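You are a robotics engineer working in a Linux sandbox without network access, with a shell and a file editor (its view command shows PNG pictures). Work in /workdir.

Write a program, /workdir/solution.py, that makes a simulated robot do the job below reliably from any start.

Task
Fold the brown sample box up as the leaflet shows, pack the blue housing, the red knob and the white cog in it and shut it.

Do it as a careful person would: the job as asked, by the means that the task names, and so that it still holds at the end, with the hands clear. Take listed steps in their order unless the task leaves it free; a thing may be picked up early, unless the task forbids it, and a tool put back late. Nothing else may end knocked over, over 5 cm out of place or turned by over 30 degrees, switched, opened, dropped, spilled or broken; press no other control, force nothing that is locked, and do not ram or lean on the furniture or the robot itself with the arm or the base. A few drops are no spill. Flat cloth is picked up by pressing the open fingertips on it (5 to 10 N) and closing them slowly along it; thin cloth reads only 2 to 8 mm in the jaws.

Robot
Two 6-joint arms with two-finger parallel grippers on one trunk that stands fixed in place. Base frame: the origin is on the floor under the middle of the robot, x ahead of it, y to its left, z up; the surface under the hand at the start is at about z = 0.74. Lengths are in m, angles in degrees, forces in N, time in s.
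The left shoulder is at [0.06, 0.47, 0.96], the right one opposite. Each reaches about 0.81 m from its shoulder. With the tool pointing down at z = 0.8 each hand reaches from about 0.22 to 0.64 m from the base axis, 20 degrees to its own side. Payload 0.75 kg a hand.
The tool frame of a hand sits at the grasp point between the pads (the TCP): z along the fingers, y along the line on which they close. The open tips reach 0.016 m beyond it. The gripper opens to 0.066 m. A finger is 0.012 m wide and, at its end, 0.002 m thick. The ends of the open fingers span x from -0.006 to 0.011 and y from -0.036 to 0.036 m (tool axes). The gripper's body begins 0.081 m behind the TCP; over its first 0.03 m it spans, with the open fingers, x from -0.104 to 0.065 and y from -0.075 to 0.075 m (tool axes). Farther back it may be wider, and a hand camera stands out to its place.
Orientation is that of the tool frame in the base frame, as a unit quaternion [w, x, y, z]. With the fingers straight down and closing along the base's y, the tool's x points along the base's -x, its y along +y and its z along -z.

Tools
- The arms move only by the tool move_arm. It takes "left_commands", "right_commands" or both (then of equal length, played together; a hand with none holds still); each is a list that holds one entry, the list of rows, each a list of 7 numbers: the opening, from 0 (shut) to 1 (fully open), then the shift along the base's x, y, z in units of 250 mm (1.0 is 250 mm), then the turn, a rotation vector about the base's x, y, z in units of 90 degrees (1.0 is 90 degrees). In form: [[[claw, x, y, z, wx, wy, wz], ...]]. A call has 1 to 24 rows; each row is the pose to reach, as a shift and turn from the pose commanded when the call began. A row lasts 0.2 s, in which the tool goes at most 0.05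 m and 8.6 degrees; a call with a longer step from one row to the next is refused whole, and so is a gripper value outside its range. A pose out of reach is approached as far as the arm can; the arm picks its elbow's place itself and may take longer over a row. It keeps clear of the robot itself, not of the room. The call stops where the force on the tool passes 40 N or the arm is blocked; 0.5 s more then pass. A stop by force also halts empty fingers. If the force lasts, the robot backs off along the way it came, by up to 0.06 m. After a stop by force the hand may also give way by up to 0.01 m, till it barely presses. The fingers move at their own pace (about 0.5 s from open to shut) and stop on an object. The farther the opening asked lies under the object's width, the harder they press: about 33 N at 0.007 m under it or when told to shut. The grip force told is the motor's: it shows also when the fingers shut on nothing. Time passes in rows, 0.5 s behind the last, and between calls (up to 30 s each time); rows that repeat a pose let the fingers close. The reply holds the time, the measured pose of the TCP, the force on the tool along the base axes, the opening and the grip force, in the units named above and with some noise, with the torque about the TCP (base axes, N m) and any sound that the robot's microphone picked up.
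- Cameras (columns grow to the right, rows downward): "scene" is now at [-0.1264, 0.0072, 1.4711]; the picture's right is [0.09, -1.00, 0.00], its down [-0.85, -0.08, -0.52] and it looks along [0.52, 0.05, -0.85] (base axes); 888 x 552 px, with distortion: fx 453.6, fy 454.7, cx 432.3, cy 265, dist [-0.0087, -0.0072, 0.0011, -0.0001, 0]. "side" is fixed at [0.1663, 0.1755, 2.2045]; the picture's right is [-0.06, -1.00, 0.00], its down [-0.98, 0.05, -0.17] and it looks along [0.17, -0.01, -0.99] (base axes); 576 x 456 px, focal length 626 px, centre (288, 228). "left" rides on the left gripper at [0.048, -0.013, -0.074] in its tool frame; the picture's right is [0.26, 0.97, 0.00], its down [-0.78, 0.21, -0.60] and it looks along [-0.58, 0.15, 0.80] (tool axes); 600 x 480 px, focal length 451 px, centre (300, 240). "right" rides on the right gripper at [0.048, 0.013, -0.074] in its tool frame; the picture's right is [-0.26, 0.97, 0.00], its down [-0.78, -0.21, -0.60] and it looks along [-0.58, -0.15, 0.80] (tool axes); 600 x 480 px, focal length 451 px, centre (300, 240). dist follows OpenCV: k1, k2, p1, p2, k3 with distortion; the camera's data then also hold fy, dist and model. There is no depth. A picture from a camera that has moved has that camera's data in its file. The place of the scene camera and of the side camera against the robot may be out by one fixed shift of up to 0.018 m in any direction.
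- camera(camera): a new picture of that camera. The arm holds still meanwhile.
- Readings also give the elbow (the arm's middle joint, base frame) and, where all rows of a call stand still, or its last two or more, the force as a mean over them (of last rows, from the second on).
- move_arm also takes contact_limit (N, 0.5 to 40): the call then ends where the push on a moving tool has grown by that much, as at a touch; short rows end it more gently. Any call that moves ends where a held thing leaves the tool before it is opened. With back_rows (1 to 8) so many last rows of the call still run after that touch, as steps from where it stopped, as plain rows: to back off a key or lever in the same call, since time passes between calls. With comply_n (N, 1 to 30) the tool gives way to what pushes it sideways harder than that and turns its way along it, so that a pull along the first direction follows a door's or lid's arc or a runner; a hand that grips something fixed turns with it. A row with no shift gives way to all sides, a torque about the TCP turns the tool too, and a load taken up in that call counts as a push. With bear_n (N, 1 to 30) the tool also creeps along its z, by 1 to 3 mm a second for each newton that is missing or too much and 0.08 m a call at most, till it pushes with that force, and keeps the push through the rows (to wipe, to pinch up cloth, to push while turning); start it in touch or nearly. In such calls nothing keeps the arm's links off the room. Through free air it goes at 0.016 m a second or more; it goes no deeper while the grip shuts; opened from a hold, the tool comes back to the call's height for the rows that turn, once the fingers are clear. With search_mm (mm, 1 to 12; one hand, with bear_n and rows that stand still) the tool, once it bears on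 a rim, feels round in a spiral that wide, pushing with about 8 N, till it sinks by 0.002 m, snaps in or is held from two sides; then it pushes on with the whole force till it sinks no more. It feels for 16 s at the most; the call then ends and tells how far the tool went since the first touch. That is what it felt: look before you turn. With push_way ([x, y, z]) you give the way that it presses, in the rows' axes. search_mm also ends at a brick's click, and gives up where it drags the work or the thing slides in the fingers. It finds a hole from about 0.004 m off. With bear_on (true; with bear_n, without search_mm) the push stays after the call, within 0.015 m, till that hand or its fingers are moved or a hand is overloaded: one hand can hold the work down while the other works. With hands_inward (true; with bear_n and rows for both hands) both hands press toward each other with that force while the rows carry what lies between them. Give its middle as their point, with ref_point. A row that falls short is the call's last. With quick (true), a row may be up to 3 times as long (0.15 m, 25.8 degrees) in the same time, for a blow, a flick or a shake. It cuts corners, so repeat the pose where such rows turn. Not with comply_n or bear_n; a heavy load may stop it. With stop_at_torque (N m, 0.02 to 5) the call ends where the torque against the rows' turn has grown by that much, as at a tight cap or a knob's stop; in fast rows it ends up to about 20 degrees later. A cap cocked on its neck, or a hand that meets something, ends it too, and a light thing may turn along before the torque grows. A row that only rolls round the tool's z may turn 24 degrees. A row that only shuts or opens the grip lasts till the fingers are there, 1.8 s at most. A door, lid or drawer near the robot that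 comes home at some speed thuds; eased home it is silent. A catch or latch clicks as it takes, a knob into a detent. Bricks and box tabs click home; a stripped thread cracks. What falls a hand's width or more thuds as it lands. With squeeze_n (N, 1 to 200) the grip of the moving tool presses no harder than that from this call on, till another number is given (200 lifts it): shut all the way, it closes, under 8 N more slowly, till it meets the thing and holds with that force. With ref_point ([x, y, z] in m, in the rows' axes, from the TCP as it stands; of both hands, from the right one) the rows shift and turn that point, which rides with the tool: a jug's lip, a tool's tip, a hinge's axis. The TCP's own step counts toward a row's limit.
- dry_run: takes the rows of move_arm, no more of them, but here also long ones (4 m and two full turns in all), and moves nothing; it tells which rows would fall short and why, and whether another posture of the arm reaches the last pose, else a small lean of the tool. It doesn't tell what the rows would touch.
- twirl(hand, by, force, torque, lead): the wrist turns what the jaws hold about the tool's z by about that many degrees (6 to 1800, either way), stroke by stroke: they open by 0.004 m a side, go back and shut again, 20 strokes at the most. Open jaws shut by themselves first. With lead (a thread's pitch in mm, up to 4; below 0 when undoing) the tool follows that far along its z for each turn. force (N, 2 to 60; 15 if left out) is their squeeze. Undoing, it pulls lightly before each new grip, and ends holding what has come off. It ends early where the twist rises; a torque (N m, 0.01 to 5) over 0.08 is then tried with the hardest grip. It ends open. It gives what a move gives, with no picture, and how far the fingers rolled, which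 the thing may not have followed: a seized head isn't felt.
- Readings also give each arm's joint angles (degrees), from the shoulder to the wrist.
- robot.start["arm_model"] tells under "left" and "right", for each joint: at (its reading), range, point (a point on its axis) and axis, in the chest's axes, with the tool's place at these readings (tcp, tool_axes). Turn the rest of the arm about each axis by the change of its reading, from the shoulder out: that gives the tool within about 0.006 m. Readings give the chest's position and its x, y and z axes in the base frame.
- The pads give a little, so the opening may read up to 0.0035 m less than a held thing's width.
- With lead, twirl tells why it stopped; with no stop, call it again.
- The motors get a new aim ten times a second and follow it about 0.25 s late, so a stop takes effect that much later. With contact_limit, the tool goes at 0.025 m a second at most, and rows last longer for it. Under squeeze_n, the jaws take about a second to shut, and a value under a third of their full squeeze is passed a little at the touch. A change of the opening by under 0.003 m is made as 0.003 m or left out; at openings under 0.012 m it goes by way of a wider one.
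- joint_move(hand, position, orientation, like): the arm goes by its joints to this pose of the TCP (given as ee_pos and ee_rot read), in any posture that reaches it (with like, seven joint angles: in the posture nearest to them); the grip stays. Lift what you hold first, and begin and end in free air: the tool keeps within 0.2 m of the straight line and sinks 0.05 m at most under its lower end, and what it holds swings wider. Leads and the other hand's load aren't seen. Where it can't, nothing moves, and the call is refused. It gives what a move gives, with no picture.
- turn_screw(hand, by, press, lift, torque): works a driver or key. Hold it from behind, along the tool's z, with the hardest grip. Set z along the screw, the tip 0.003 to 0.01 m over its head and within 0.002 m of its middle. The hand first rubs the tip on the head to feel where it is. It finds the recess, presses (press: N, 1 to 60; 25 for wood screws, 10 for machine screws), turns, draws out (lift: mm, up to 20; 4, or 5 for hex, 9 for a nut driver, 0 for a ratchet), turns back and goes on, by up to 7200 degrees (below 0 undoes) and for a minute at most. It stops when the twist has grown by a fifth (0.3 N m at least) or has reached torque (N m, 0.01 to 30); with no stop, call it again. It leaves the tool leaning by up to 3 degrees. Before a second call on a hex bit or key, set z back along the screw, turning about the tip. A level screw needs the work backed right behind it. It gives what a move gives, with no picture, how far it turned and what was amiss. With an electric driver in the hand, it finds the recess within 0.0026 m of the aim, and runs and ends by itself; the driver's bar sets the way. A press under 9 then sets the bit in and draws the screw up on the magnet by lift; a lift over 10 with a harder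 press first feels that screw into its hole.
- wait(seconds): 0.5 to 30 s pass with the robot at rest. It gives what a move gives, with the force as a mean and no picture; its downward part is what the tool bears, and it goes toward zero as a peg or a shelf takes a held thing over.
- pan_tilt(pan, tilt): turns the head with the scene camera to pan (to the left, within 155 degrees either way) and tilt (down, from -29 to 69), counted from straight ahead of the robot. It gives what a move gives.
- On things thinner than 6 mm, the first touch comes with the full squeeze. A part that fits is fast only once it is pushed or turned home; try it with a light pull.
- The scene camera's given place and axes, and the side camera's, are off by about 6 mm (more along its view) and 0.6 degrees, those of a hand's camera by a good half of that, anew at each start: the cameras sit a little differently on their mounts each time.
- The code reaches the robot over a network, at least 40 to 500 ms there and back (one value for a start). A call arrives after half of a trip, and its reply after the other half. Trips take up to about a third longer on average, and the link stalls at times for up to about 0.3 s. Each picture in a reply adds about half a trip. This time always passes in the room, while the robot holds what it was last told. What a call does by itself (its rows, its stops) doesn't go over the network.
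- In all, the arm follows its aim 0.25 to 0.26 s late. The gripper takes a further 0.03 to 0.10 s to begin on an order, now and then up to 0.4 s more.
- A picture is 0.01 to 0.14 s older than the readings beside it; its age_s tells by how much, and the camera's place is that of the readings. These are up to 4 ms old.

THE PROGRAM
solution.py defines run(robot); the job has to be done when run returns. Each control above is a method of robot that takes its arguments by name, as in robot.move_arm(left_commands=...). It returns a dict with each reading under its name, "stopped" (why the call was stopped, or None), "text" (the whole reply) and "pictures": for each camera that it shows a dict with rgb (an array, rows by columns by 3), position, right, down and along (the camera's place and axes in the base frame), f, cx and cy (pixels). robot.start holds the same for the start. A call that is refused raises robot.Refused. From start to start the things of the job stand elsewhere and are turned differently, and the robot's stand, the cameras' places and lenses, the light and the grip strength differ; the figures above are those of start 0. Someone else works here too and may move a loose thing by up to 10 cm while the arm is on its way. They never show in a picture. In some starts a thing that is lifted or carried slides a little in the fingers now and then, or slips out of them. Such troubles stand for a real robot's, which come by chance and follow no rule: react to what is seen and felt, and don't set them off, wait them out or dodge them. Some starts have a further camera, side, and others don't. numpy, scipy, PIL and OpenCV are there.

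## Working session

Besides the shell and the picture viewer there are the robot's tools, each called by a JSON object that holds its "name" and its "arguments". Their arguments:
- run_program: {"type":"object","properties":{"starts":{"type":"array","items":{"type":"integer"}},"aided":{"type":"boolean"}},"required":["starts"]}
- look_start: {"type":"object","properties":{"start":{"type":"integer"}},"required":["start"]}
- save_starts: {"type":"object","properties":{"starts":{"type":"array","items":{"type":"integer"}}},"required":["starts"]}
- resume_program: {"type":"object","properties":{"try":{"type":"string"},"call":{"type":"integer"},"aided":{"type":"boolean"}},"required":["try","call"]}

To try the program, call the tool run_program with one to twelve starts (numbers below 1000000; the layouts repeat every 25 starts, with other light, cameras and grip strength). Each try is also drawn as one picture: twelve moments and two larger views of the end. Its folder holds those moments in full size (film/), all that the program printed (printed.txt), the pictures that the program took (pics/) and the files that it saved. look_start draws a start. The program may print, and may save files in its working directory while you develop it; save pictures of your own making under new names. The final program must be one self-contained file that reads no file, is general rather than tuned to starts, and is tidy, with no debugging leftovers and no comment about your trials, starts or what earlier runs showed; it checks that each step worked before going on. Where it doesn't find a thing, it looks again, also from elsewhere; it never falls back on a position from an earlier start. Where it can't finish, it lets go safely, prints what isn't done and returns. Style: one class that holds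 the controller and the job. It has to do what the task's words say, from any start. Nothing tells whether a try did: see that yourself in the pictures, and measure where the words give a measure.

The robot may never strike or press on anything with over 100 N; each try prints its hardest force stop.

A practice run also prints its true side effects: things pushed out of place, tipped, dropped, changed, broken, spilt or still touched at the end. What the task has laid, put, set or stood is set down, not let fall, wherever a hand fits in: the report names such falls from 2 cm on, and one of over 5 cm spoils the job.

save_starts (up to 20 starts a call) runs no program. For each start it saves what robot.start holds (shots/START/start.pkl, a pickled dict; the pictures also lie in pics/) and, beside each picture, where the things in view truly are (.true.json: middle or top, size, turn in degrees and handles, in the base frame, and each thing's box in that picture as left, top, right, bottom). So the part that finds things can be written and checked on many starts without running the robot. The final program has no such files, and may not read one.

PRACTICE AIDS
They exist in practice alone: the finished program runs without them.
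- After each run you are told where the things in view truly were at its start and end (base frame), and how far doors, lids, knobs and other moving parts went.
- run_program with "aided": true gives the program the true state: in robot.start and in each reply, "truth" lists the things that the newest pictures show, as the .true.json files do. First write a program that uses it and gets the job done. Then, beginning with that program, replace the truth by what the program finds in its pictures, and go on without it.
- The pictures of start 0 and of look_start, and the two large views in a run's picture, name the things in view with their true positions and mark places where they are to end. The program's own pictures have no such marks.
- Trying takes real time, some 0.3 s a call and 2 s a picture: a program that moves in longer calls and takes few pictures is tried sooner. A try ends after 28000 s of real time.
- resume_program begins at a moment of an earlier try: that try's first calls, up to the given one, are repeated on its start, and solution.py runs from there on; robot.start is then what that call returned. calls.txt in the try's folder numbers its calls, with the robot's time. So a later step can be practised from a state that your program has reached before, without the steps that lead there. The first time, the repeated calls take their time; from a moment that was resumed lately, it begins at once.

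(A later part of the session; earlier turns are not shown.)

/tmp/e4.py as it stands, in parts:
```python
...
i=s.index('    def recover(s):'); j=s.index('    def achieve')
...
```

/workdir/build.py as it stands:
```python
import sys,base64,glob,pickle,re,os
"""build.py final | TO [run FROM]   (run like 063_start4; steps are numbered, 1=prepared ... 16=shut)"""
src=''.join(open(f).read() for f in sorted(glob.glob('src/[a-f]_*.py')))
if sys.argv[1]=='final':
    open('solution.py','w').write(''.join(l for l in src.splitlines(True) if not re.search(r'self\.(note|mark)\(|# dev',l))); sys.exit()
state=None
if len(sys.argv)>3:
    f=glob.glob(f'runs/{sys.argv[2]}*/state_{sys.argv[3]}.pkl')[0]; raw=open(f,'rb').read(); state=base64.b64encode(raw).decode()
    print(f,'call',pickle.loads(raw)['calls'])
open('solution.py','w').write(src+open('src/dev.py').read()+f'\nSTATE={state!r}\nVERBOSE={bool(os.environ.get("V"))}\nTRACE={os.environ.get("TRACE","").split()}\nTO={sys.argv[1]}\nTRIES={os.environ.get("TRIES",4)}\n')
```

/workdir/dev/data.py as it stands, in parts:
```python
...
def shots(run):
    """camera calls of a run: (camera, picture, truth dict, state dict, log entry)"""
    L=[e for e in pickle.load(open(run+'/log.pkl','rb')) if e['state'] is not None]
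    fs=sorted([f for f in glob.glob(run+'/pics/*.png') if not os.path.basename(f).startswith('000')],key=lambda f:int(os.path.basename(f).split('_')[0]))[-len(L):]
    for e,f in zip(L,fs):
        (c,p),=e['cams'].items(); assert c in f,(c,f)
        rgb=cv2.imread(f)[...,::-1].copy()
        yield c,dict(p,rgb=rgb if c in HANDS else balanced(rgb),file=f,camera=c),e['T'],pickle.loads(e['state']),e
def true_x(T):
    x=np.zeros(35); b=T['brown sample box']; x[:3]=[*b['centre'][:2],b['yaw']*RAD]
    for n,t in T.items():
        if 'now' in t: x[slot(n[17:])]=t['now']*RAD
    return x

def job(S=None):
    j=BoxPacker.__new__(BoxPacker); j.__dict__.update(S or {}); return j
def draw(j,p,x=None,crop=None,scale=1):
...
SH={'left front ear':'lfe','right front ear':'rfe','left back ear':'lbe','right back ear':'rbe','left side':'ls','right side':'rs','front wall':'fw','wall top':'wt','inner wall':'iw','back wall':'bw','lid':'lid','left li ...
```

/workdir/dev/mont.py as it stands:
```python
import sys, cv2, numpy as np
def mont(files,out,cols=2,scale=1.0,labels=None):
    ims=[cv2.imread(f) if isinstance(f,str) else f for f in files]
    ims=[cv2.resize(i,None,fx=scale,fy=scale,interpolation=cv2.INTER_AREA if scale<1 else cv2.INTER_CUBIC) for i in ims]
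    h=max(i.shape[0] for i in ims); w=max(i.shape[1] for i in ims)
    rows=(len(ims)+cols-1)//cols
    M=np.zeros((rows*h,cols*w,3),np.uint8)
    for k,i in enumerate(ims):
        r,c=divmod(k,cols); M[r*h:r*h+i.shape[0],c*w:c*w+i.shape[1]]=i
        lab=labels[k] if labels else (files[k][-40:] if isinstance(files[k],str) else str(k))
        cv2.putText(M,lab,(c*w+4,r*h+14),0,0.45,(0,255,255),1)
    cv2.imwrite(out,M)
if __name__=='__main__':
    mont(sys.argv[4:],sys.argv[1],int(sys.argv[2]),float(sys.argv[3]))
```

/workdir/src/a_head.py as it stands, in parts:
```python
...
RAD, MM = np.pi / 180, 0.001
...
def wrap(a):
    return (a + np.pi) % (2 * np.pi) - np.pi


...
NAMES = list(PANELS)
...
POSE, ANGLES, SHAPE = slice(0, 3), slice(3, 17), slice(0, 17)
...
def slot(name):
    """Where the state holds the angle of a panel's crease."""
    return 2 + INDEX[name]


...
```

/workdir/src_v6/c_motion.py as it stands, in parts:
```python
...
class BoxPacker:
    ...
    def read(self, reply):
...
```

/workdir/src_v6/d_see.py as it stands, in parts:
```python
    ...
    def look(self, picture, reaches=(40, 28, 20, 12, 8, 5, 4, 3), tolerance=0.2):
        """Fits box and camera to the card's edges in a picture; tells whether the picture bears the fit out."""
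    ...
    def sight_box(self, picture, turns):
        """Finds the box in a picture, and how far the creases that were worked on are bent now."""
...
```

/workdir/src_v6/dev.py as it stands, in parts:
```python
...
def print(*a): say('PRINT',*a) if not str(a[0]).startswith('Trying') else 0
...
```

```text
truly, parts that move: brown sample box back wall turns from 90 (shut) to 0 (open) degrees: -0 at the start, -1.1 to 90.5 on the way, 87.8 at the end; brown sample box left back ear turns from 90 (shut) to 0 (open) degrees: 0 at the start, -71.4 to 146.5 on the way, 89.5 at the end; brown sample box lid turns from 90 (shut) to 0 (open) degrees: 0 at the start, -0.7 to 92.5 on the way, 92.5 at the end; brown sample box left lid wing turns from 90 (shut) to 0 (open) degrees: 0 at the start, 0 to 167.7 on the way, 99.7 at the end; brown sample box left side turns from 90 (shut) to 0 (open) degrees: 0 at the start, 0 to 158.7 on the way, 89.3 at the end; brown sample box lid flap turns from 90 (shut) to 0 (open) degrees: 0 at the start, 0 to 107.9 on the way, 87.3 at the end; brown sample box right front ear turns from 90 (shut) to 0 (open) degrees: -0 at the start, -67.8 to 148.7 on the way, 89.6 at the end; brown sample box right lid wing turns from 90 (shut) to 0 (open) degrees: 0 at the start, 0 to 172 on the way, 102.1 at the end

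start 5: the program ran to its end; ended at 1941 s after 832 calls; force stops 0; side effects: none; picture: runs/071_start5/film.png
truly, at the start (base frame, m): brown sample box middle [0.345, 0.166, 0.741], turned 177.0 degrees; blue housing middle [0.365, 0.492, 0.75], turned 118.0 degrees; brown sample box inside top [0.345, 0.165, 0.743], turned 177.0 degrees; red knob middle [0.263, -0.318, 0.75], turned -59.0 degrees; white cog middle [0.483, -0.263, 0.75], turned -102.0 degrees; brown sample box front wall middle [0.35, 0.274, 0.741], turned to -0.0 degrees (shut 90.0, open 0.0); brown sample box lid middle [0.335, -0.045, 0.741], turned to 0.0 degrees (shut 90.0, open 0.0); brown sample box right lid wing middle [0.228, -0.043, 0.741], turned to 0.0 degrees (shut 90.0, open 0.0); brown sample box wall top middle [0.351, 0.304, 0.741], turned to -0.0 degrees (shut 90.0, open 0.0); brown sample box inner wall middle [0.352, 0.334, 0.741], turned to -0.0 degrees (shut 90.0, open 0.0); brown sample box left side middle [0.463, 0.161, 0.741], turned to 0.0 degrees (shut 90.0, open 0.0); brown sample box left front ear middle [0.467, 0.268, 0.741], turned to -0.0 degrees (shut 90.0, open 0.0); brown sample box back wall middle [0.34, 0.058, 0.741], turned to -0.0 degrees (shut 90.0, open 0.0); brown sample box lid flap middle [0.331, -0.143, 0.741], turned to 0.0 degrees (shut 90.0, open 0.0); brown sample box right side middle [0.227, 0.172, 0.741], turned to 0.0 degrees (shut 90.0, open 0.0); brown sample box right back ear middle [0.222, 0.064, 0.741], turned to 0.0 degrees (shut 90.0, open 0.0)
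truly, at the end (base frame, m): brown sample box middle [0.38, 0.038, 0.741], turned 179.0 degrees; blue housing middle [0.38, -0.002, 0.753], turned 122.0 degrees; brown sample box inside top [0.38, 0.036, 0.743], turned 179.0 degrees; red knob middle [0.337, 0.06, 0.753], turned -126.0 degrees; white cog middle [0.422, 0.064, 0.753], turned -138.0 degrees; spacer tube middle [0.275, -0.707, 0.828], turned -90.0 degrees; trimmed frame middle [0.467, -0.676, 0.815], turned 179.0 degrees; spacer tube middle [0.275, -0.767, 0.828], turned -90.0 degrees; trimmed frame middle [0.451, -0.744, 0.815], turned -1.0 degrees; peg board middle [0.275, -0.737, 0.76], turned -90.0 degrees; brown sample box wall top middle [0.381, 0.116, 0.795], turned to 79.0 degrees (shut 90.0, open 0.0); brown sample box right front ear middle [0.318, 0.117, 0.768], turned to 89.6 degrees (shut 90.0, open 0.0); brown sample box front wall middle [0.381, 0.119, 0.768], turned to 89.6 degrees (shut 90.0, open 0.0); brown sample box inner wall middle [0.381, 0.112, 0.77], turned to 100.1 degrees (shut 90.0, open 0.0); brown sample box lid flap middle [0.38, 0.108, 0.775], turned to 89.7 degrees (shut 90.0, open 0.0); brown sample box left front ear middle [0.443, 0.115, 0.768], turned to 89.6 degrees (shut 90.0, open 0.0)
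truly, parts that move: brown sample box front wall turns from 90 (shut) to 0 (open) degrees: -0 at the start, -0 to 90.5 on the way, 89.6 at the end; brown sample box lid turns from 90 (shut) to 0 (open) degrees: 0 at the start, -0.7 to 90.1 on the way, 90.1 at the end; brown sample box right lid wing turns from 90 (shut) to 0 (open) degrees: 0 at the start, 0 to 167.6 on the way, 99.8 at the end; brown sample box wall top turns from 90 (shut) to 0 (open) degrees: -0 at the start, -0 to 97.7 on the way, 79 at the end; brown sample box inner wall turns from 90 (shut) to 0 (open) degrees: -0 at the start, -0 to 111.8 on the way, 100.1 at the end; brown sample box left side turns from 90 (shut) to 0 (open) degrees: 0 at the start, 0 to 159.5 on the way, 89.9 at the end; brown sample box left front ear turns from 90 (shut) to 0 (open) degrees: -0 at the start, -73.6 to 147.8 on the way, 89.6 at the end; brown sample box back wall turns from 90 (shut) to 0 (open) degrees: -0 at the start, -0.2 to 90.5 on the way, 88.8 at the end

start 7: the program ran to its end; ended at 1453 s after 764 calls; force stops 0; side effects: none; picture: runs/071_start7/film.png
truly, at the start (base frame, m): brown sample box middle [0.368, 0.075, 0.741], turned 16.0 degrees; blue housing middle [0.308, 0.486, 0.75], turned 42.0 degrees; brown sample box inside top [0.367, 0.077, 0.743], turned 16.0 degrees; red knob middle [0.38, -0.238, 0.75], turned -160.0 degrees; white cog middle [0.311, -0.189, 0.75], turned 61.0 degrees; brown sample box left front ear middle [0.285, -0.061, 0.741], turned to -0.0 degrees (shut 90.0, open 0.0); brown sample box inner wall middle [0.415, -0.086, 0.741], turned to -0.0 degrees (shut 90.0, open 0.0); brown sample box wall top middle [0.406, -0.058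, 0.741], turned to -0.0 degrees (shut 90.0, open 0.0); brown sample box front wall middle [0.398, -0.029, 0.741], turned to -0.0 degrees (shut 90.0, open 0.0); brown sample box left side middle [0.254, 0.042, 0.741], turned to 0.0 degrees (shut 90.0, open 0.0); brown sample box back wall middle [0.337, 0.179, 0.741], turned to -0.0 degrees (shut 90.0, open 0.0); brown sample box right back ear middle [0.451, 0.211, 0.741], turned to 0.0 degrees (shut 90.0, open 0.0); brown sample box lid middle [0.308, 0.278, 0.741], turned to 0.0 degrees (shut 90.0, open 0.0); brown sample box right front ear middle [0.511, 0.005, 0.741], turned to -0.0 degrees (shut 90.0, open 0.0); brown sample box right lid wing middle [0.411, 0.311, 0.741], turned to 0.0 degrees (shut 90.0, open 0.0); brown sample box right side middle [0.481, 0.108, 0.741], turned to 0.0 degrees (shut 90.0, open 0.0)
truly, at the end (base frame, m): brown sample box middle [0.375, -0.036, 0.741], turned -1.0 degrees; blue housing middle [0.375, 0.003, 0.753], turned -58.0 degrees; white cog middle [0.33, -0.066, 0.753], turned 68.0 degrees; trimmed frame middle [0.417, -0.626, 0.815], turned 179.0 degrees; spacer tube middle [0.225, -0.657, 0.828], turned -90.0 degrees; trimmed frame middle [0.401, -0.694, 0.815], turned -1.0 degrees; spacer tube middle [0.225, -0.717, 0.828], turned -90.0 degrees; peg board middle [0.225, -0.687, 0.76], turned -90.0 degrees; trimmed frame middle [0.419, -0.762, 0.815], turned -179.0 degrees; brown sample box wall top middle [0.373, -0.114, 0.795], turned to 77.9 degrees (shut 90.0, open 0.0); brown sample box left front ear middle [0.311, -0.113, 0.768], turned to 89.6 degrees (shut 90.0, open 0.0); brown sample box front wall middle [0.373, -0.117, 0.768], turned to 89.6 degrees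 (shut 90.0, open 0.0); brown sample box inner wall middle [0.373, -0.11, 0.77], turned to 101.2 degrees (shut 90.0, open 0.0); brown sample box lid flap middle [0.373, -0.107, 0.773], turned to 89.4 degrees (shut 90.0, open 0.0); brown sample box right front ear middle [0.435, -0.115, 0.768], turned to 89.6 degrees (shut 90.0, open 0.0); trimmed frame middle [0.403, -0.83, 0.815], turned 1.0 degrees
truly, parts that move: brown sample box left front ear turns from 90 (shut) to 0 (open) degrees: -0 at the start, -71.9 to 145.7 on the way, 89.6 at the end; brown sample box inner wall turns from 90 (shut) to 0 (open) degrees: -0 at the start, -0 to 119.1 on the way, 101.2 at the end; brown sample box wall top turns from 90 (shut) to 0 (open) degrees: -0 at the start, -0.1 to 98 on the way, 77.9 at the end; brown sample box front wall turns from 90 (shut) to 0 (open) degrees: -0 at the start, -0 to 90.5 on the way, 89.6 at the end; brown sample box left side turns from 90 (shut) to 0 (open) degrees: 0 at the start, 0 to 158.9 on the way, 89.2 at the end; brown sample box back wall turns from 90 (shut) to 0 (open) degrees: -0 at the start, -0.9 to 90.5 on the way, 89.2 at the end; brown sample box right back ear turns from 90 (shut) to 0 (open) degrees: 0 at the start, -74 to 146.7 on the way, 89.6 at the end; brown sample box lid turns from 90 (shut) to 0 (open) degrees: 0 at the start, -0.5 to 90.6 on the way, 90.6 at the end

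start 8: the program ran to its end; ended at 1635 s after 751 calls; force stops 1, the hardest at 40 N; side effects: none; picture: runs/071_start8/film.png
truly, at the start (base frame, m): brown sample box middle [0.338, -0.052, 0.741], turned 21.0 degrees; blue housing middle [0.426, 0.357, 0.75], turned -70.0 degrees; brown sample box inside top [0.337, -0.051, 0.743], turned 21.0 degrees; red knob middle [0.426, -0.307, 0.75], turned -67.0 degrees; white cog middle [0.389, -0.455, 0.75], turned 59.0 degrees; brown sample box back wall middle [0.298, 0.048, 0.741], turned to -0.0 degrees (shut 90.0, open 0.0); brown sample box inner wall middle [0.399, -0.209, 0.741], turned to -0.0 degrees (shut 90.0, open 0.0); brown sample box wall top middle [0.388, -0.181, 0.741], turned to -0.0 degrees (shut 90.0, open 0.0); brown sample box right back ear middle [0.409, 0.091, 0.741], turned to 0.0 degrees (shut 90.0, open 0.0); brown sample box front wall middle [0.377, -0.153, 0.741], turned to -0.0 degrees (shut 90.0, open 0.0); brown sample box left front ear middle [0.267, -0.196, 0.741], turned to -0.0 degrees (shut 90.0, open 0.0); brown sample box lid middle [0.261, 0.144, 0.741], turned to -0.0 degrees (shut 90.0, open 0.0); brown sample box right lid wing middle [0.36, 0.187, 0.741], turned to 0.0 degrees (shut 90.0, open 0.0); brown sample box right side middle [0.448, -0.01, 0.741], turned to -0.0 degrees (shut 90.0, open 0.0); brown sample box left back ear middle [0.189, 0.005, 0.741], turned to 0.0 degrees (shut 90.0, open 0.0); brown sample box left side middle [0.228, -0.095, 0.741], turned to 0.0 degrees (shut 90.0, open 0.0)
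truly, at the end (base frame, m): brown sample box middle [0.376, -0.04, 0.741], turned 0.0 degrees; blue housing middle [0.375, -0.006, 0.753], turned -55.0 degrees; brown sample box inside top [0.376, -0.038, 0.743], turned 0.0 degrees; red knob middle [0.421, -0.064, 0.753], turned -41.0 degrees; white cog middle [0.335, -0.069, 0.753], turned 111.0 degrees; spacer tube middle [0.275, -0.757, 0.828], turned -90.0 degrees; trimmed frame middle [0.467, -0.726, 0.815], turned 179.0 degrees; brown sample box wall top middle [0.377, -0.118, 0.795], turned to 79.2 degrees (shut 90.0, open 0.0); brown sample box left front ear middle [0.314, -0.119, 0.768], turned to 89.6 degrees (shut 90.0, open 0.0); brown sample box front wall middle [0.377, -0.122, 0.768], turned to 89.6 degrees (shut 90.0, open 0.0); brown sample box inner wall middle [0.377, -0.115, 0.77], turned to 99.9 degrees (shut 90.0, open 0.0); spacer tube middle [0.275, -0.817, 0.828], turned -90.0 degrees; brown sample box lid flap middle [0.377, -0.111, 0.769], turned to 87.9 degrees (shut 90.0, open 0.0); trimmed frame middle [0.451, -0.794, 0.815], turned -1.0 degrees; brown sample box right front ear middle [0.439, -0.118, 0.768], turned to 89.6 degrees (shut 90.0, open 0.0); peg board middle [0.275, -0.787, 0.76], turned -90.0 degrees
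truly, parts that move: brown sample box back wall turns from 90 (shut) to 0 (open) degrees: -0 at the start, -0.6 to 90.5 on the way, 89.3 at the end; brown sample box inner wall turns from 90 (shut) to 0 (open) degrees: -0 at the start, -0 to 113.1 on the way, 99.9 at the end; brown sample box wall top turns from 90 (shut) to 0 (open) degrees: -0 at the start, -0 to 98.1 on the way, 79.2 at the end; brown sample box right back ear turns from 90 (shut) to 0 (open) degrees: 0 at the start, -74.4 to 147.1 on the way, 89.6 at the end; brown sample box front wall turns from 90 (shut) to 0 (open) degrees: -0 at the start, -0 to 90.5 on the way, 89.6 at the end; brown sample box left front ear turns from 90 (shut) to 0 (open) degrees: -0 at the start, -73.5 to 146.8 on the way, 89.6 at the end; brown sample box lid turns from 90 (shut) to 0 (open) degrees: -0 at the start, -0.5 to 92.2 on the way, 92.2 at the end; brown sample box right lid wing turns from 90 (shut) to 0 (open) degrees: 0 at the start, 0 to 170.7 on the way, 101 at the end

start 9: the program ran to its end; ended at 1643 s after 774 calls; force stops 0; side effects: none; picture: runs/071_start9/film.png
truly, at the start (base frame, m): brown sample box middle [0.373, 0.096, 0.741], turned -142.0 degrees; blue housing middle [0.401, 0.381, 0.75], turned 63.0 degrees; brown sample box inside top [0.375, 0.095, 0.743], turned -142.0 degrees; red knob middle [0.489, -0.357, 0.75], turned 177.0 degrees; white cog middle [0.522, -0.27, 0.75], turned -78.0 degrees; brown sample box right lid wing middle [0.419, -0.139, 0.741], turned to 0.0 degrees (shut 90.0, open 0.0); brown sample box right back ear middle [0.346, -0.061, 0.741], turned to 0.0 degrees (shut 90.0, open 0.0); brown sample box lid middle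 [0.502, -0.071, 0.741], turned to 0.0 degrees (shut 90.0, open 0.0); brown sample box front wall middle [0.307, 0.182, 0.741], turned to -0.0 degrees (shut 90.0, open 0.0); brown sample box lid flap middle [0.562, -0.149, 0.741], turned to 0.0 degrees (shut 90.0, open 0.0); brown sample box wall top middle [0.289, 0.206, 0.741], turned to -0.0 degrees (shut 90.0, open 0.0); brown sample box back wall middle [0.44, 0.011, 0.741], turned to -0.0 degrees (shut 90.0, open 0.0); brown sample box inner wall middle [0.271, 0.229, 0.741], turned to -0.0 degrees (shut 90.0, open 0.0); brown sample box right front ear middle [0.214, 0.11, 0.741], turned to -0.0 degrees (shut 90.0, open 0.0); brown sample box right side middle [0.28, 0.024, 0.741], turned to 0.0 degrees (shut 90.0, open 0.0); brown sample box left front ear middle [0.401, 0.254, 0.741], turned to -0.0 degrees (shut 90.0, open 0.0)
truly, at the end (base frame, m): brown sample box middle [0.382, 0.043, 0.741], turned -179.0 degrees; blue housing middle [0.379, 0.011, 0.753], turned -56.0 degrees; brown sample box inside top [0.382, 0.041, 0.743], turned -179.0 degrees; spacer tube middle [0.275, -0.707, 0.828], turned -90.0 degrees; trimmed frame middle [0.467, -0.676, 0.815], turned 179.0 degrees; spacer tube middle [0.275, -0.767, 0.828], turned -90.0 degrees; trimmed frame middle [0.451, -0.744, 0.815], turned -1.0 degrees; peg board middle [0.275, -0.737, 0.76], turned -90.0 degrees; brown sample box wall top middle [0.38, 0.121, 0.795], turned to 78.3 degrees (shut 90.0, open 0.0); brown sample box right front ear middle [0.318, 0.119, 0.768], turned to 89.6 degrees (shut 90.0, open 0.0); brown sample box front wall middle [0.38, 0.124, 0.768], turned to 89.6 degrees (shut 90.0, open 0.0); brown sample box inner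 wall middle [0.381, 0.117, 0.77], turned to 100.8 degrees (shut 90.0, open 0.0); brown sample box lid flap middle [0.381, 0.113, 0.766], turned to 85.9 degrees (shut 90.0, open 0.0); brown sample box left front ear middle [0.443, 0.122, 0.768], turned to 89.6 degrees (shut 90.0, open 0.0); trimmed frame middle [0.469, -0.812, 0.815], turned -179.0 degrees
truly, parts that move: brown sample box right lid wing turns from 90 (shut) to 0 (open) degrees: 0 at the start, 0 to 160.9 on the way, 95.5 at the end; brown sample box right back ear turns from 90 (shut) to 0 (open) degrees: 0 at the start, -72.7 to 147.3 on the way, 89.5 at the end; brown sample box lid turns from 90 (shut) to 0 (open) degrees: 0 at the start, -0.5 to 94.1 on the way, 94.1 at the end; brown sample box front wall turns from 90 (shut) to 0 (open) degrees: -0 at the start, -0 to 90.5 on the way, 89.6 at the end; brown sample box lid flap turns from 90 (shut) to 0 (open) degrees: 0 at the start, 0 to 110.8 on the way, 85.9 at the end; brown sample box wall top turns from 90 (shut) to 0 (open) degrees: -0 at the start, -0 to 97.7 on the way, 78.3 at the end; brown sample box back wall turns from 90 (shut) to 0 (open) degrees: -0 at the start, -0.3 to 90.5 on the way, 88.4 at the end; brown sample box inner wall turns from 90 (shut) to 0 (open) degrees: -0 at the start, -0 to 114.1 on the way, 100.8 at the end

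start 10: the program ran to its end; ended at 1419 s after 742 calls; force stops 0; side effects: none; picture: runs/071_start10/film.png
truly, at the start (base frame, m): brown sample box middle [0.411, -0.118, 0.741], turned 8.0 degrees; blue housing middle [0.333, 0.333, 0.75], turned 149.0 degrees; brown sample box inside top [0.411, -0.116, 0.743], turned 8.0 degrees; red knob middle [0.674, -0.167, 0.75], turned -162.0 degrees; white cog middle [0.307, -0.315, 0.75], turned -13.0 degrees; brown sample box lid middle [0.38, 0.091, 0.741], turned to 0.0 degrees (shut 90.0, open 0.0); brown sample box left lid wing middle [0.273, 0.078, 0.741], turned to 0.0 degrees (shut 90.0, open 0.0); brown sample box back wall middle [0.395, -0.011, 0.741], turned to -0.0 degrees (shut 90.0, open 0.0); brown sample box left back ear middle [0.278, -0.029, 0.741], turned to 0.0 degrees (shut 90.0, open 0.0); brown sample box lid flap middle [0.365, 0.188, 0.741], turned to 0.0 degrees (shut 90.0, open 0.0); brown sample box right lid wing middle [0.486, 0.11, 0.741], turned to 0.0 degrees (shut 90.0, open 0.0); brown sample box left front ear middle [0.31, -0.242, 0.741], turned to -0.0 degrees (shut 90.0, open 0.0); brown sample box front wall middle [0.427, -0.225, 0.741], turned to -0.0 degrees (shut 90.0, open 0.0); brown sample box wall top middle [0.431, -0.255, 0.741], turned to -0.0 degrees (shut 90.0, open 0.0); brown sample box right back ear middle [0.512, 0.006, 0.741], turned to 0.0 degrees (shut 90.0, open 0.0); brown sample box left side middle [0.294, -0.135, 0.741], turned to 0.0 degrees (shut 90.0, open 0.0)
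truly, at the end (base frame, m): brown sample box middle [0.376, -0.042, 0.741], turned -2.0 degrees; blue housing middle [0.377, -0.001, 0.753], turned 124.0 degrees; brown sample box inside top [0.376, -0.04, 0.743], turned -2.0 degrees; red knob middle [0.713, -0.144, 0.75], turned -154.0 degrees; white cog middle [0.396, -0.425, 0.75], turned -35.0 degrees; brown sample box lid flap middle [0.382, 0.185, 0.908], turned to 50.1 degrees (shut 90.0, open 0.0); spacer tube middle [0.325, -0.757, 0.828], turned -90.0 degrees; brown sample box left lid wing middle [0.296, 0.124, 0.848], turned to 97.5 degrees (shut 90.0, open 0.0); brown sample box lid middle [0.381, 0.133, 0.831], turned to 3.9 degrees (shut 90.0, open 0.0); brown sample box wall top middle [0.373, -0.12, 0.795], turned to 77.8 degrees (shut 90.0, open 0.0); trimmed frame middle [0.517, -0.726, 0.815], turned 179.0 degrees; brown sample box right lid wing middle [0.463, 0.119, 0.848], turned to 102.3 degrees (shut 90.0, open 0.0); spacer tube middle [0.325, -0.817, 0.828], turned -90.0 degrees; brown sample box left front ear middle [0.311, -0.118, 0.768], turned to 89.6 degrees (shut 90.0, open 0.0); brown sample box front wall middle [0.373, -0.123, 0.768], turned to 89.6 degrees (shut 90.0, open 0.0); brown sample box inner wall middle [0.373, -0.116, 0.77], turned to 101.2 degrees (shut 90.0, open 0.0)
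truly, parts that move: brown sample box lid turns from 90 (shut) to 0 (open) degrees: 0 at the start, -0.1 to 15.7 on the way, 3.9 at the end; brown sample box left lid wing turns from 90 (shut) to 0 (open) degrees: 0 at the start, 0 to 163.9 on the way, 97.5 at the end; brown sample box back wall turns from 90 (shut) to 0 (open) degrees: -0 at the start, -0.7 to 90.5 on the way, 41.6 at the end; brown sample box left back ear turns from 90 (shut) to 0 (open) degrees: 0 at the start, -73.9 to 146.7 on the way, 86.4 at the end; brown sample box lid flap turns from 90 (shut) to 0 (open) degrees: 0 at the start, 0 to 93.3 on the way, 50.1 at the end; brown sample box right lid wing turns from 90 (shut) to 0 (open) degrees: 0 at the start, 0 to 172 on the way, 102.3 at the end; brown sample box left front ear turns from 90 (shut) to 0 (open) degrees: -0 at the start, -74 to 146.5 on the way, 89.6 at the end; brown sample box front wall turns from 90 (shut) to 0 (open) degrees: -0 at the start, -0 to 90.5 on the way, 89.6 at the end

start 11: the program ran to its end; ended at 1499 s after 769 calls; force stops 0; side effects: none; picture: runs/071_start11/film.png
truly, at the start (base frame, m): brown sample box middle [0.296, -0.03, 0.741], turned 18.0 degrees; blue housing middle [0.375, 0.385, 0.75], turned -102.0 degrees; brown sample box inside top [0.295, -0.029, 0.743], turned 18.0 degrees; red knob middle [0.572, -0.184, 0.75], turned -133.0 degrees; white cog middle [0.318, -0.401, 0.75], turned -139.0 degrees; brown sample box right back ear middle [0.376, 0.108, 0.741], turned to 0.0 degrees (shut 90.0, open 0.0); brown sample box right side middle [0.408, 0.006, 0.741], turned to -0.0 degrees (shut 90.0, open 0.0); brown sample box back wall middle [0.263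, 0.073, 0.741], turned to -0.0 degrees (shut 90.0, open 0.0); brown sample box inner wall middle [0.347, -0.19, 0.741], turned to -0.0 degrees (shut 90.0, open 0.0); brown sample box wall top middle [0.338, -0.162, 0.741], turned to -0.0 degrees (shut 90.0, open 0.0); brown sample box right lid wing middle [0.333, 0.207, 0.741], turned to 0.0 degrees (shut 90.0, open 0.0); brown sample box front wall middle [0.329, -0.133, 0.741], turned to -0.0 degrees (shut 90.0, open 0.0); brown sample box lid middle [0.232, 0.171, 0.741], turned to -0.0 degrees (shut 90.0, open 0.0); brown sample box right front ear middle [0.441, -0.097, 0.741], turned to -0.0 degrees (shut 90.0, open 0.0); brown sample box left front ear middle [0.216, -0.168, 0.741], turned to -0.0 degrees (shut 90.0, open 0.0); brown sample box left side middle [0.183, -0.066, 0.741], turned to 0.0 degrees (shut 90.0, open 0.0)
truly, at the end (base frame, m): brown sample box middle [0.381, -0.042, 0.741], turned -1.0 degrees; blue housing middle [0.379, -0.001, 0.753], turned -56.0 degrees; brown sample box inside top [0.381, -0.04, 0.743], turned -1.0 degrees; red knob middle [0.422, -0.071, 0.753], turned -75.0 degrees; trimmed frame middle [0.417, -0.726, 0.815], turned 179.0 degrees; spacer tube middle [0.225, -0.757, 0.828], turned -90.0 degrees; trimmed frame middle [0.401, -0.794, 0.815], turned -1.0 degrees; brown sample box wall top middle [0.38, -0.12, 0.795], turned to 80.0 degrees (shut 90.0, open 0.0); brown sample box left front ear middle [0.317, -0.119, 0.768], turned to 89.6 degrees (shut 90.0, open 0.0); brown sample box front wall middle [0.38, -0.124, 0.768], turned to 89.6 degrees (shut 90.0, open 0.0); spacer tube middle [0.225, -0.817, 0.828], turned -90.0 degrees; brown sample box inner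 wall middle [0.38, -0.117, 0.77], turned to 99.1 degrees (shut 90.0, open 0.0); brown sample box lid flap middle [0.38, -0.112, 0.772], turned to 87.2 degrees (shut 90.0, open 0.0); brown sample box right front ear middle [0.442, -0.121, 0.768], turned to 89.6 degrees (shut 90.0, open 0.0); peg board middle [0.225, -0.787, 0.76], turned -90.0 degrees
truly, parts that move: brown sample box right back ear turns from 90 (shut) to 0 (open) degrees: 0 at the start, -57.9 to 148.1 on the way, 89.5 at the end; brown sample box right side turns from 90 (shut) to 0 (open) degrees: -0 at the start, -0 to 154.6 on the way, 89.9 at the end; brown sample box back wall turns from 90 (shut) to 0 (open) degrees: -0 at the start, -0.3 to 90.5 on the way, 87.7 at the end; brown sample box inner wall turns from 90 (shut) to 0 (open) degrees: -0 at the start, -0.4 to 110.3 on the way, 99.1 at the end; brown sample box wall top turns from 90 (shut) to 0 (open) degrees: -0 at the start, -0 to 97.2 on the way, 80 at the end; brown sample box right lid wing turns from 90 (shut) to 0 (open) degrees: 0 at the start, 0 to 172 on the way, 101.9 at the end; brown sample box front wall turns from 90 (shut) to 0 (open) degrees: -0 at the start, -0 to 90.5 on the way, 89.6 at the end; brown sample box lid turns from 90 (shut) to 0 (open) degrees: -0 at the start, -0.6 to 92.5 on the way, 92.5 at the end

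start 12: the program ran to its end; ended at 1178 s after 553 calls; force stops 0; side effects: none; picture: runs/071_start12/film.png
truly, at the start (base frame, m): brown sample box middle [0.396, 0.036, 0.741], turned -33.0 degrees; blue housing middle [0.377, 0.429, 0.75], turned 124.0 degrees; brown sample box inside top [0.397, 0.037, 0.743], turned -33.0 degrees; red knob middle [0.503, -0.283, 0.75], turned 7.0 degrees; white cog middle [0.398, -0.23, 0.75], turned -133.0 degrees; brown sample box inner wall middle [0.305, -0.105, 0.741], turned to -0.0 degrees (shut 90.0, open 0.0); brown sample box wall top middle [0.321, -0.08, 0.741], turned to -0.0 degrees (shut 90.0, open 0.0); brown sample box front wall middle [0.337, -0.055, 0.741], turned to -0.0 degrees (shut 90.0, open 0.0); brown sample box right front ear middle [0.437, -0.119, 0.741], turned to -0.0 degrees (shut 90.0, open 0.0); brown sample box left side middle [0.297, 0.1, 0.741], turned to -0.0 degrees (shut 90.0, open 0.0); brown sample box left front ear middle [0.239, 0.01, 0.741], turned to -0.0 degrees (shut 90.0, open 0.0); brown sample box right side middle [0.495, -0.029, 0.741], turned to 0.0 degrees (shut 90.0, open 0.0); brown sample box left back ear middle [0.356, 0.19, 0.741], turned to 0.0 degrees (shut 90.0, open 0.0); brown sample box back wall middle [0.455, 0.126, 0.741], turned to -0.0 degrees (shut 90.0, open 0.0); brown sample box left lid wing middle [0.423, 0.274, 0.741], turned to 0.0 degrees (shut 90.0, open 0.0); brown sample box right back ear middle [0.554, 0.062, 0.741], turned to 0.0 degrees (shut 90.0, open 0.0)
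truly, at the end (base frame, m): brown sample box middle [0.401, -0.13, 0.742], turned 1.0 degrees; blue housing middle [0.377, 0.429, 0.75], turned 124.0 degrees; brown sample box inside top [0.401, -0.128, 0.743], turned 1.0 degrees; red knob middle [0.503, -0.283, 0.75], turned 7.0 degrees; white cog middle [0.403, -0.41, 0.75], turned -157.0 degrees; spacer tube middle [0.325, -0.707, 0.828], turned -90.0 degrees; brown sample box wall top middle [0.403, -0.209, 0.795], turned to 79.2 degrees (shut 90.0, open 0.0); brown sample box left front ear middle [0.341, -0.21, 0.768], turned to 89.6 degrees (shut 90.0, open 0.0); brown sample box front wall middle [0.403, -0.212, 0.768], turned to 89.6 degrees (shut 90.0, open 0.0); brown sample box inner wall middle [0.403, -0.205, 0.77], turned to 99.9 degrees (shut 90.0, open 0.0); brown sample box right front ear middle [0.465, -0.207, 0.768], turned to 89.6 degrees (shut 90.0, open 0.0); trimmed frame middle [0.517, -0.676, 0.815], turned 179.0 degrees; spacer tube middle [0.325, -0.767, 0.828], turned -90.0 degrees; brown sample box left side middle [0.31, -0.133, 0.768], turned to 90.0 degrees (shut 90.0, open 0.0); peg board middle [0.325, -0.737, 0.76], turned -90.0 degrees; brown sample box lid flap middle [0.393, 0.179, 0.742], turned to 0.1 degrees (shut 90.0, open 0.0)
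truly, parts that move: brown sample box inner wall turns from 90 (shut) to 0 (open) degrees: -0 at the start, -0 to 111.3 on the way, 99.9 at the end; brown sample box wall top turns from 90 (shut) to 0 (open) degrees: -0 at the start, -0 to 97.7 on the way, 79.2 at the end; brown sample box front wall turns from 90 (shut) to 0 (open) degrees: -0 at the start, -0 to 90.5 on the way, 89.6 at the end; brown sample box right front ear turns from 90 (shut) to 0 (open) degrees: -0 at the start, -55.8 to 148.6 on the way, 89.6 at the end; brown sample box left side turns from 90 (shut) to 0 (open) degrees: -0 at the start, -0 to 160.1 on the way, 90 at the end; brown sample box left front ear turns from 90 (shut) to 0 (open) degrees: -0 at the start, -75.8 to 144.7 on the way, 89.6 at the end; brown sample box right side turns from 90 (shut) to 0 (open) degrees: 0 at the start, 0 to 155 on the way, 90 at the end; brown sample box left back ear turns from 90 (shut) to 0 (open) degrees: 0 at the start, -75.7 to 147.5 on the way, 85.5 at the end
```

```bash
cd /workdir; cp -r src src_v7; python3 build.py final; cp solution.py dev/solution_071_final.py; for s in 2 10 12; do echo "--- $s"; tail -22 runs/071_start$s/notes.txt | cut -c1-170 | grep -v "^\[.*\] \(at edge\|pressed\|peak\)"; done
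```

```text
--- 2
[582] survey @376,31,-179 err 3,4,0.2 lbe+7 w0.01
[590] clamped l:e-0,-1,-1 F-5,6,3 w8 @376,30,-179 
[596] clamped l:e-0,-1,-1 F-4,6,5 w8 r:e2,1,-0 F-5,-2,6 w2 fl=50 @376,30,-179 
[607] survey bw=23 lid=-0 fl=48 rbe=86 @376,30,-179 err 3,5,-0.2 lbe+8 w0.01
[616] clamped l:e-3,3,1 F3,-4,-1 w8 @375,33,-179 
[622] lid l:e-2,4,1 F2,-1,0 w8 r:e3,-4,-3 F-7,-10,2 w0 lid=16 @376,34,-179 
[632] survey bw=42 lid=4 @376,34,-179 err 3,5,0.9 bw-6 lid+6 lbe+6 w0.01
[640] clamped l:e1,-2,1 F-4,3,3 w8 bw=40 @377,30,-178 
[645] lid l:e1,-2,1 F-5,4,2 w8 r:e3,-2,-2 F-8,-9,2 w0 bw=90 lid=20 @377,31,-177 t1 
[654] survey bw=42 lid=7 @378,31,-177 err 3,6,0.3 bw-5 lid+5 lbe+6 lw-5 rw+5 w0.01
[662] clamped l:e-0,-1,1 F2,-4,1 w8 @378,29,-177 
[666] lid l:e-0,-1,1 F2,-5,0 w8 r:e4,0,0 F-8,-10,2 w0 bw=90 lid=20 @379,29,-176 t1 
[675] survey bw=42 lid=7 @379,29,-176 err 2,8,0.8 bw-9 lid+9 fl-4 lbe+6 lw-5 rw+5 w0.01
[683] clamped l:e-2,1,-4 F-2,4,3 w8 @378,29,-176 
[688] lid l:e-2,1,-4 F-1,4,5 w8 r:e5,-3,-4 F-8,-10,2 w0 bw=90 lid=19 @378,30,-176 
[697] survey bw=43 lid=8 @378,30,-176 err 3,7,0.8 bw-5 lid+4 lbe+6 lw-4 rbe-4 rw+5 w0.01
PRINT stop tries step 11
--- 10
[675] survey @376,-42,-2 err 3,2,0.3 wt+4 lbe-4 rbe-4 w0.01
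    transfer right turn=0 spin=40 lean=40 cost=3.98
[685] floor -3 r:e0,-2,-3 F-19,-9,12 w66 @376,-42,-2 
[687] gripped r:e0,-1,-1 F21,11,-9 w0 @376,-42,-2 
[687] TROUBLE the knob was not caught <pack transfer> r:e0,-1,-1 F21,11,-9 w0 @376,-42,-2 
[692] survey @376,-42,-2 err 4,3,0.3 wt+4 w0.01
    transfer right turn=0 spin=40 lean=40 cost=4.85
[701] floor -2 r:e0,0,-2 F-14,-7,13 w66 @376,-42,-2 
   STOP move_arm stopped in row 3 (right hand): the held thing left the tool; the commanded pose is now the
[706] gripped r:e1,-3,-2 F15,7,-10 w0 @376,-42,-2 
[706] TROUBLE the knob was not caught <pack transfer> r:e1,-3,-2 F15,7,-10 w0 @376,-42,-2 
[711] survey @376,-42,-2 err 3,3,0.3 wt+4 lbe-4 w0.01
    transfer right turn=0 spin=40 lean=40 cost=8.35
[721] floor -3 r:e-2,0,-3 F-13,-6,10 w66 @376,-42,-2 
[723] gripped r:e-3,0,1 F8,4,-6 w0 @376,-42,-2 
[723] TROUBLE the knob was not caught <pack transfer> r:e-3,0,1 F8,4,-6 w0 @376,-42,-2 
[728] survey @376,-42,-2 err 3,2,0.1 wt+4 lid+4 lbe-5 rbe-5 w0.01
    transfer right turn=0 spin=20 lean=40 cost=12.3
[736] SHORT  can: row 3 (row 3: joint 2 at its end (1 is at the shoulder); short by 0.004 m and 0.0 degrees) r:e-2,-1,4 F-23,-11,5 w66 @376,-42,-2 
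[737] TROUBLE the right fell short (row 3: joint 2 at its end (1 is at the shoulder) <pack transfer go> r:e-3,-1,-6 F10,5,5 w66 @376,-42,-2 
[742] survey @376,-42,-2 err 4,2,0.2 wt+4 lid+4 lbe-4 rbe-4 w0.01
PRINT stop tries step 13
--- 12
   item housing scene [  5. -11.] [0.38 0.43 0.75]
[409] survey lw=39 @401,-130,1 err -1,-6,-0.1  w0.02
   item housing scene [  5. -11.] [0.38 0.43 0.75]
[436] survey lw=98 @401,-130,1 err -1,-6,0.0 lw-35 w0.02
[449] look l:e-1,0,-2 F6,-5,11 w0 r:e-0,1,-0 F8,15,-4 w66 @401,-130,1 err -1,-6,0.0 lw-35 w0.17
   item housing scene [  5. -11.] [0.38 0.43 0.75]
[466] survey lw=102 @401,-130,1 err -1,-6,-0.1 lw-39 w0.02
[479] look l:e-1,2,-2 F4,-5,9 w0 r:e1,2,1 F-4,-10,3 w66 @401,-130,1 err -1,-6,-0.1 lw-39 w0.17
   item housing scene [  5. -11.] [0.38 0.43 0.75]
[496] survey lw=102 @401,-130,1 err -1,-6,-0.1 lw-39 w0.02
[507] look l:e0,-0,-1 F4,-3,9 w0 r:e1,-0,1 F-6,-11,2 w66 @401,-130,1 err -1,-6,0.0 lw-39 w0.17
   item housing scene [  5. -11.] [0.38 0.43 0.75]
[524] survey lw=102 @401,-130,1 err -1,-6,-0.1 lw-39 w0.02
[536] look l:e-1,0,-2 F2,-1,11 w0 r:e-1,-3,-1 F8,13,-6 w66 @401,-130,1 err -1,-6,-0.1 lw-39 w0.17
   item housing scene [  5. -11.] [0.38 0.43 0.75]
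[553] survey lw=103 @401,-130,1 err -1,-6,-0.1 lw-40 w0.01
PRINT stop tries step 8
```

```bash
cd /workdir && for s in 0 3 5 7 8 9 11; do echo "--- $s: $(grep -c survey runs/071_start$s/notes.txt) surveys; $(grep -c ' tuck ' runs/071_start$s/notes.txt) tuck stages; $(grep -c ' prised ' runs/071_start$s/notes.txt) prises"; grep -h "TROUBLE\|SHORT\|thud" runs/071_start$s/notes.txt | cut -c1-130;  grep -h "err.* [a-z]*[+-][0-9][0-9]" runs/071_start$s/notes.txt | grep -v "fl-[234][0-9] " | sed 's/ [lr]:e[^ ]* F[^ ]* w[0-9]*//g' | cut -c1-110 | head -5; done; grep -h "knob" runs/071_start10/notes.txt | head; sed -n '/^== 13/,$p' runs/071_start10/notes.txt | head -8 | cut -c1-150
```

```text
--- 0: 31 surveys; 7 tuck stages; 6 prises
[228] survey rfe=85 @370,-11,0 err 0,6,0.1 rfe+11 w0.02
[254] survey lbe=83 @370,-9,-1 err -0,6,0.4 rfe+10 w0.02
[282] survey rbe=86 @371,-10,-1 err -0,6,-0.0 rfe+11 w0.02
[306] survey fw=0 wt=9 iw=0 @370,-9,-1 err 0,6,-0.1 rfe+10 w0.02
--- 3: 33 surveys; 7 tuck stages; 6 prises
[262] survey rfe=85 @368,-4,1 err 3,-4,-0.5 rfe+11 w0.03
[288] survey ls=92 lbe=83 @370,-1,0 err 3,-5,-1.1 rfe+12 w0.03
[314] survey rs=92 rbe=86 @370,-2,-1 err 3,-4,-0.3 rfe+12 w0.03
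[338] survey fw=-0 wt=13 iw=1 @370,0,0 err 2,-4,-1.3 wt-10 iw+7 rfe+11 w0.03
[361] survey fw=46 wt=16 iw=4 lfe=86 rfe=88 @370,0,-1 err 2,-4,-0.2 wt-12 iw+6 rfe+9 w0.03
--- 5: 36 surveys; 7 tuck stages; 6 prises
[229] survey lfe=86 @375,7,-179 err 3,1,0.4 lfe+10 w0.02
[257] survey rs=91 rfe=84 @374,8,-179 err 4,0,-0.0 lfe+11 w0.02
[285] survey lbe=85 @374,8,-179 err 3,-1,-0.1 lfe+10 w0.02
[310] survey rbe=84 @375,6,-179 err 2,0,-0.1 lfe+10 w0.02
[774] survey @379,33,179 err 3,3,0.3 bw-8 lid+7 lbe-5 lw-11 rbe-6 rw+8 w0.03
--- 7: 33 surveys; 7 tuck stages; 6 prises
[250] survey rfe=86 @366,-5,0 err 2,-1,-0.1 rfe+10 w0.01
[277] survey ls=91 lbe=83 @368,-2,-2 err 2,-1,0.5 rfe+10 w0.01
--- 8: 32 surveys; 7 tuck stages; 6 prises
[298] TROUBLE  row 4 (left):  40 N  <fold_front lift prise reach_edge hold_down> l:e0,0,0 F1,-1,-1 w0 @368,-6,0 
[234] survey rfe=85 @368,-5,1 err 6,-2,-0.5 rfe+12 w0.03
[262] survey lbe=84 @367,-5,1 err 7,-2,-0.4 rfe+11 w0.03
--- 9: 34 surveys; 7 tuck stages; 6 prises
[6] survey @373,96,-142 err -11,1,-0.5  w0.02
[235] survey ls=91 lfe=86 @368,2,-179 err 4,-1,-0.2 lfe+11 w0.01
[258] survey rs=91 rfe=83 @369,6,179 err 4,-1,-0.1 lfe+12 w0.01
[286] survey ls=91 lbe=86 @369,6,179 err 4,-2,0.1 lfe+12 w0.01
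[313] survey rbe=83 @368,5,180 err 3,-2,-0.4 lfe+11 w0.01
--- 11: 34 surveys; 7 tuck stages; 6 prises
[633] TROUBLE  row 6 (left): the held thing left the tool; the commanded pose is now <pack transfer carry> l:e0,0,0 F2,-0,0 w0 @38
[6] survey @296,-30,18 err -11,3,-0.6  w0.01
[243] survey rfe=86 @375,-9,-1 err 0,1,0.4 rfe+10 w0.03
[298] survey rbe=86 @378,-9,-1 err -1,2,0.1 rfe+10 w0.02
[670] TROUBLE the knob was not caught <pack transfer> r:e-1,-4,-4 F3,1,-8 w0 @376,-42,-2 
[687] TROUBLE the knob was not caught <pack transfer> r:e0,-1,-1 F21,11,-9 w0 @376,-42,-2 
[706] TROUBLE the knob was not caught <pack transfer> r:e1,-3,-2 F15,7,-10 w0 @376,-42,-2 
[723] TROUBLE the knob was not caught <pack transfer> r:e-3,0,1 F8,4,-6 w0 @376,-42,-2 
== 13 [660] pack the housing
    transfer right turn=0 spin=40 lean=40 cost=3.48
[668] floor -2 r:e-1,-4,-2 F-16,-9,12 w66 @376,-42,-2 
[670] gripped r:e-1,-4,-4 F3,1,-8 w0 @376,-42,-2 
[670] TROUBLE the knob was not caught <pack transfer> r:e-1,-4,-4 F3,1,-8 w0 @376,-42,-2 
[675] survey @376,-42,-2 err 3,2,0.3 wt+4 lbe-4 rbe-4 w0.01
    transfer right turn=0 spin=40 lean=40 cost=3.98
[685] floor -3 r:e0,-2,-3 F-19,-9,12 w66 @376,-42,-2 
```

```bash
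cd /workdir && cat > dev/t_see.py <<'E'
"""t_see.py RUN calls...: redo the looks and draw them"""
exec(open('/workdir/dev/data.py').read())
def errs(x,T):
    d=x[SHAPE]-true_x(T)[SHAPE]
    return f"err {d[0]*1e3:.0f},{d[1]*1e3:.0f},{wrap(d[2])/RAD:.1f} "+' '.join(f'{SH[n]}{d[slot(n)]/RAD:+.0f}' for n in NAMES[1:] if abs(d[slot(n)])>3*RAD)
if __name__=='__main__':
    ims=[]
    for a in sys.argv[1:]:
        if '_' in a: run=a; continue
        for c,p,T,S,e in shots('runs/'+run):
            if e['call']==int(a):
                j=job(S); print(run,a,c,j.expected,end=' ')
                print(j.sight_box(p,range(-45,46,3)) if c=='scene' else j.look(p),errs(j.x,T),round(j.wrong,2)); ims.append(draw(j,p))
    mont([i if i.shape[0]==480 else cv2.copyMakeBorder(i,0,80,0,0,0) for i in ims],'v/m.png',min(3,len(ims)),0.8)
E
python3 dev/t_see.py 071_start12 436 449 071_start2 632
```

```text
071_start12 436 scene {'left lid wing': (0, 89.7, np.float64(124.0))} True err -1,-6,0.0 lw-35 rbe-3 0.02
071_start12 449 right {} True err -1,-6,0.0 lw-35 rbe-3 0.17
071_start2 632 scene {'back wall': (0, 50, 90), 'lid': (0, 6, 90)} True err 3,5,0.9 bw-6 lid+6 fl-3 lbe+6 0.01
```

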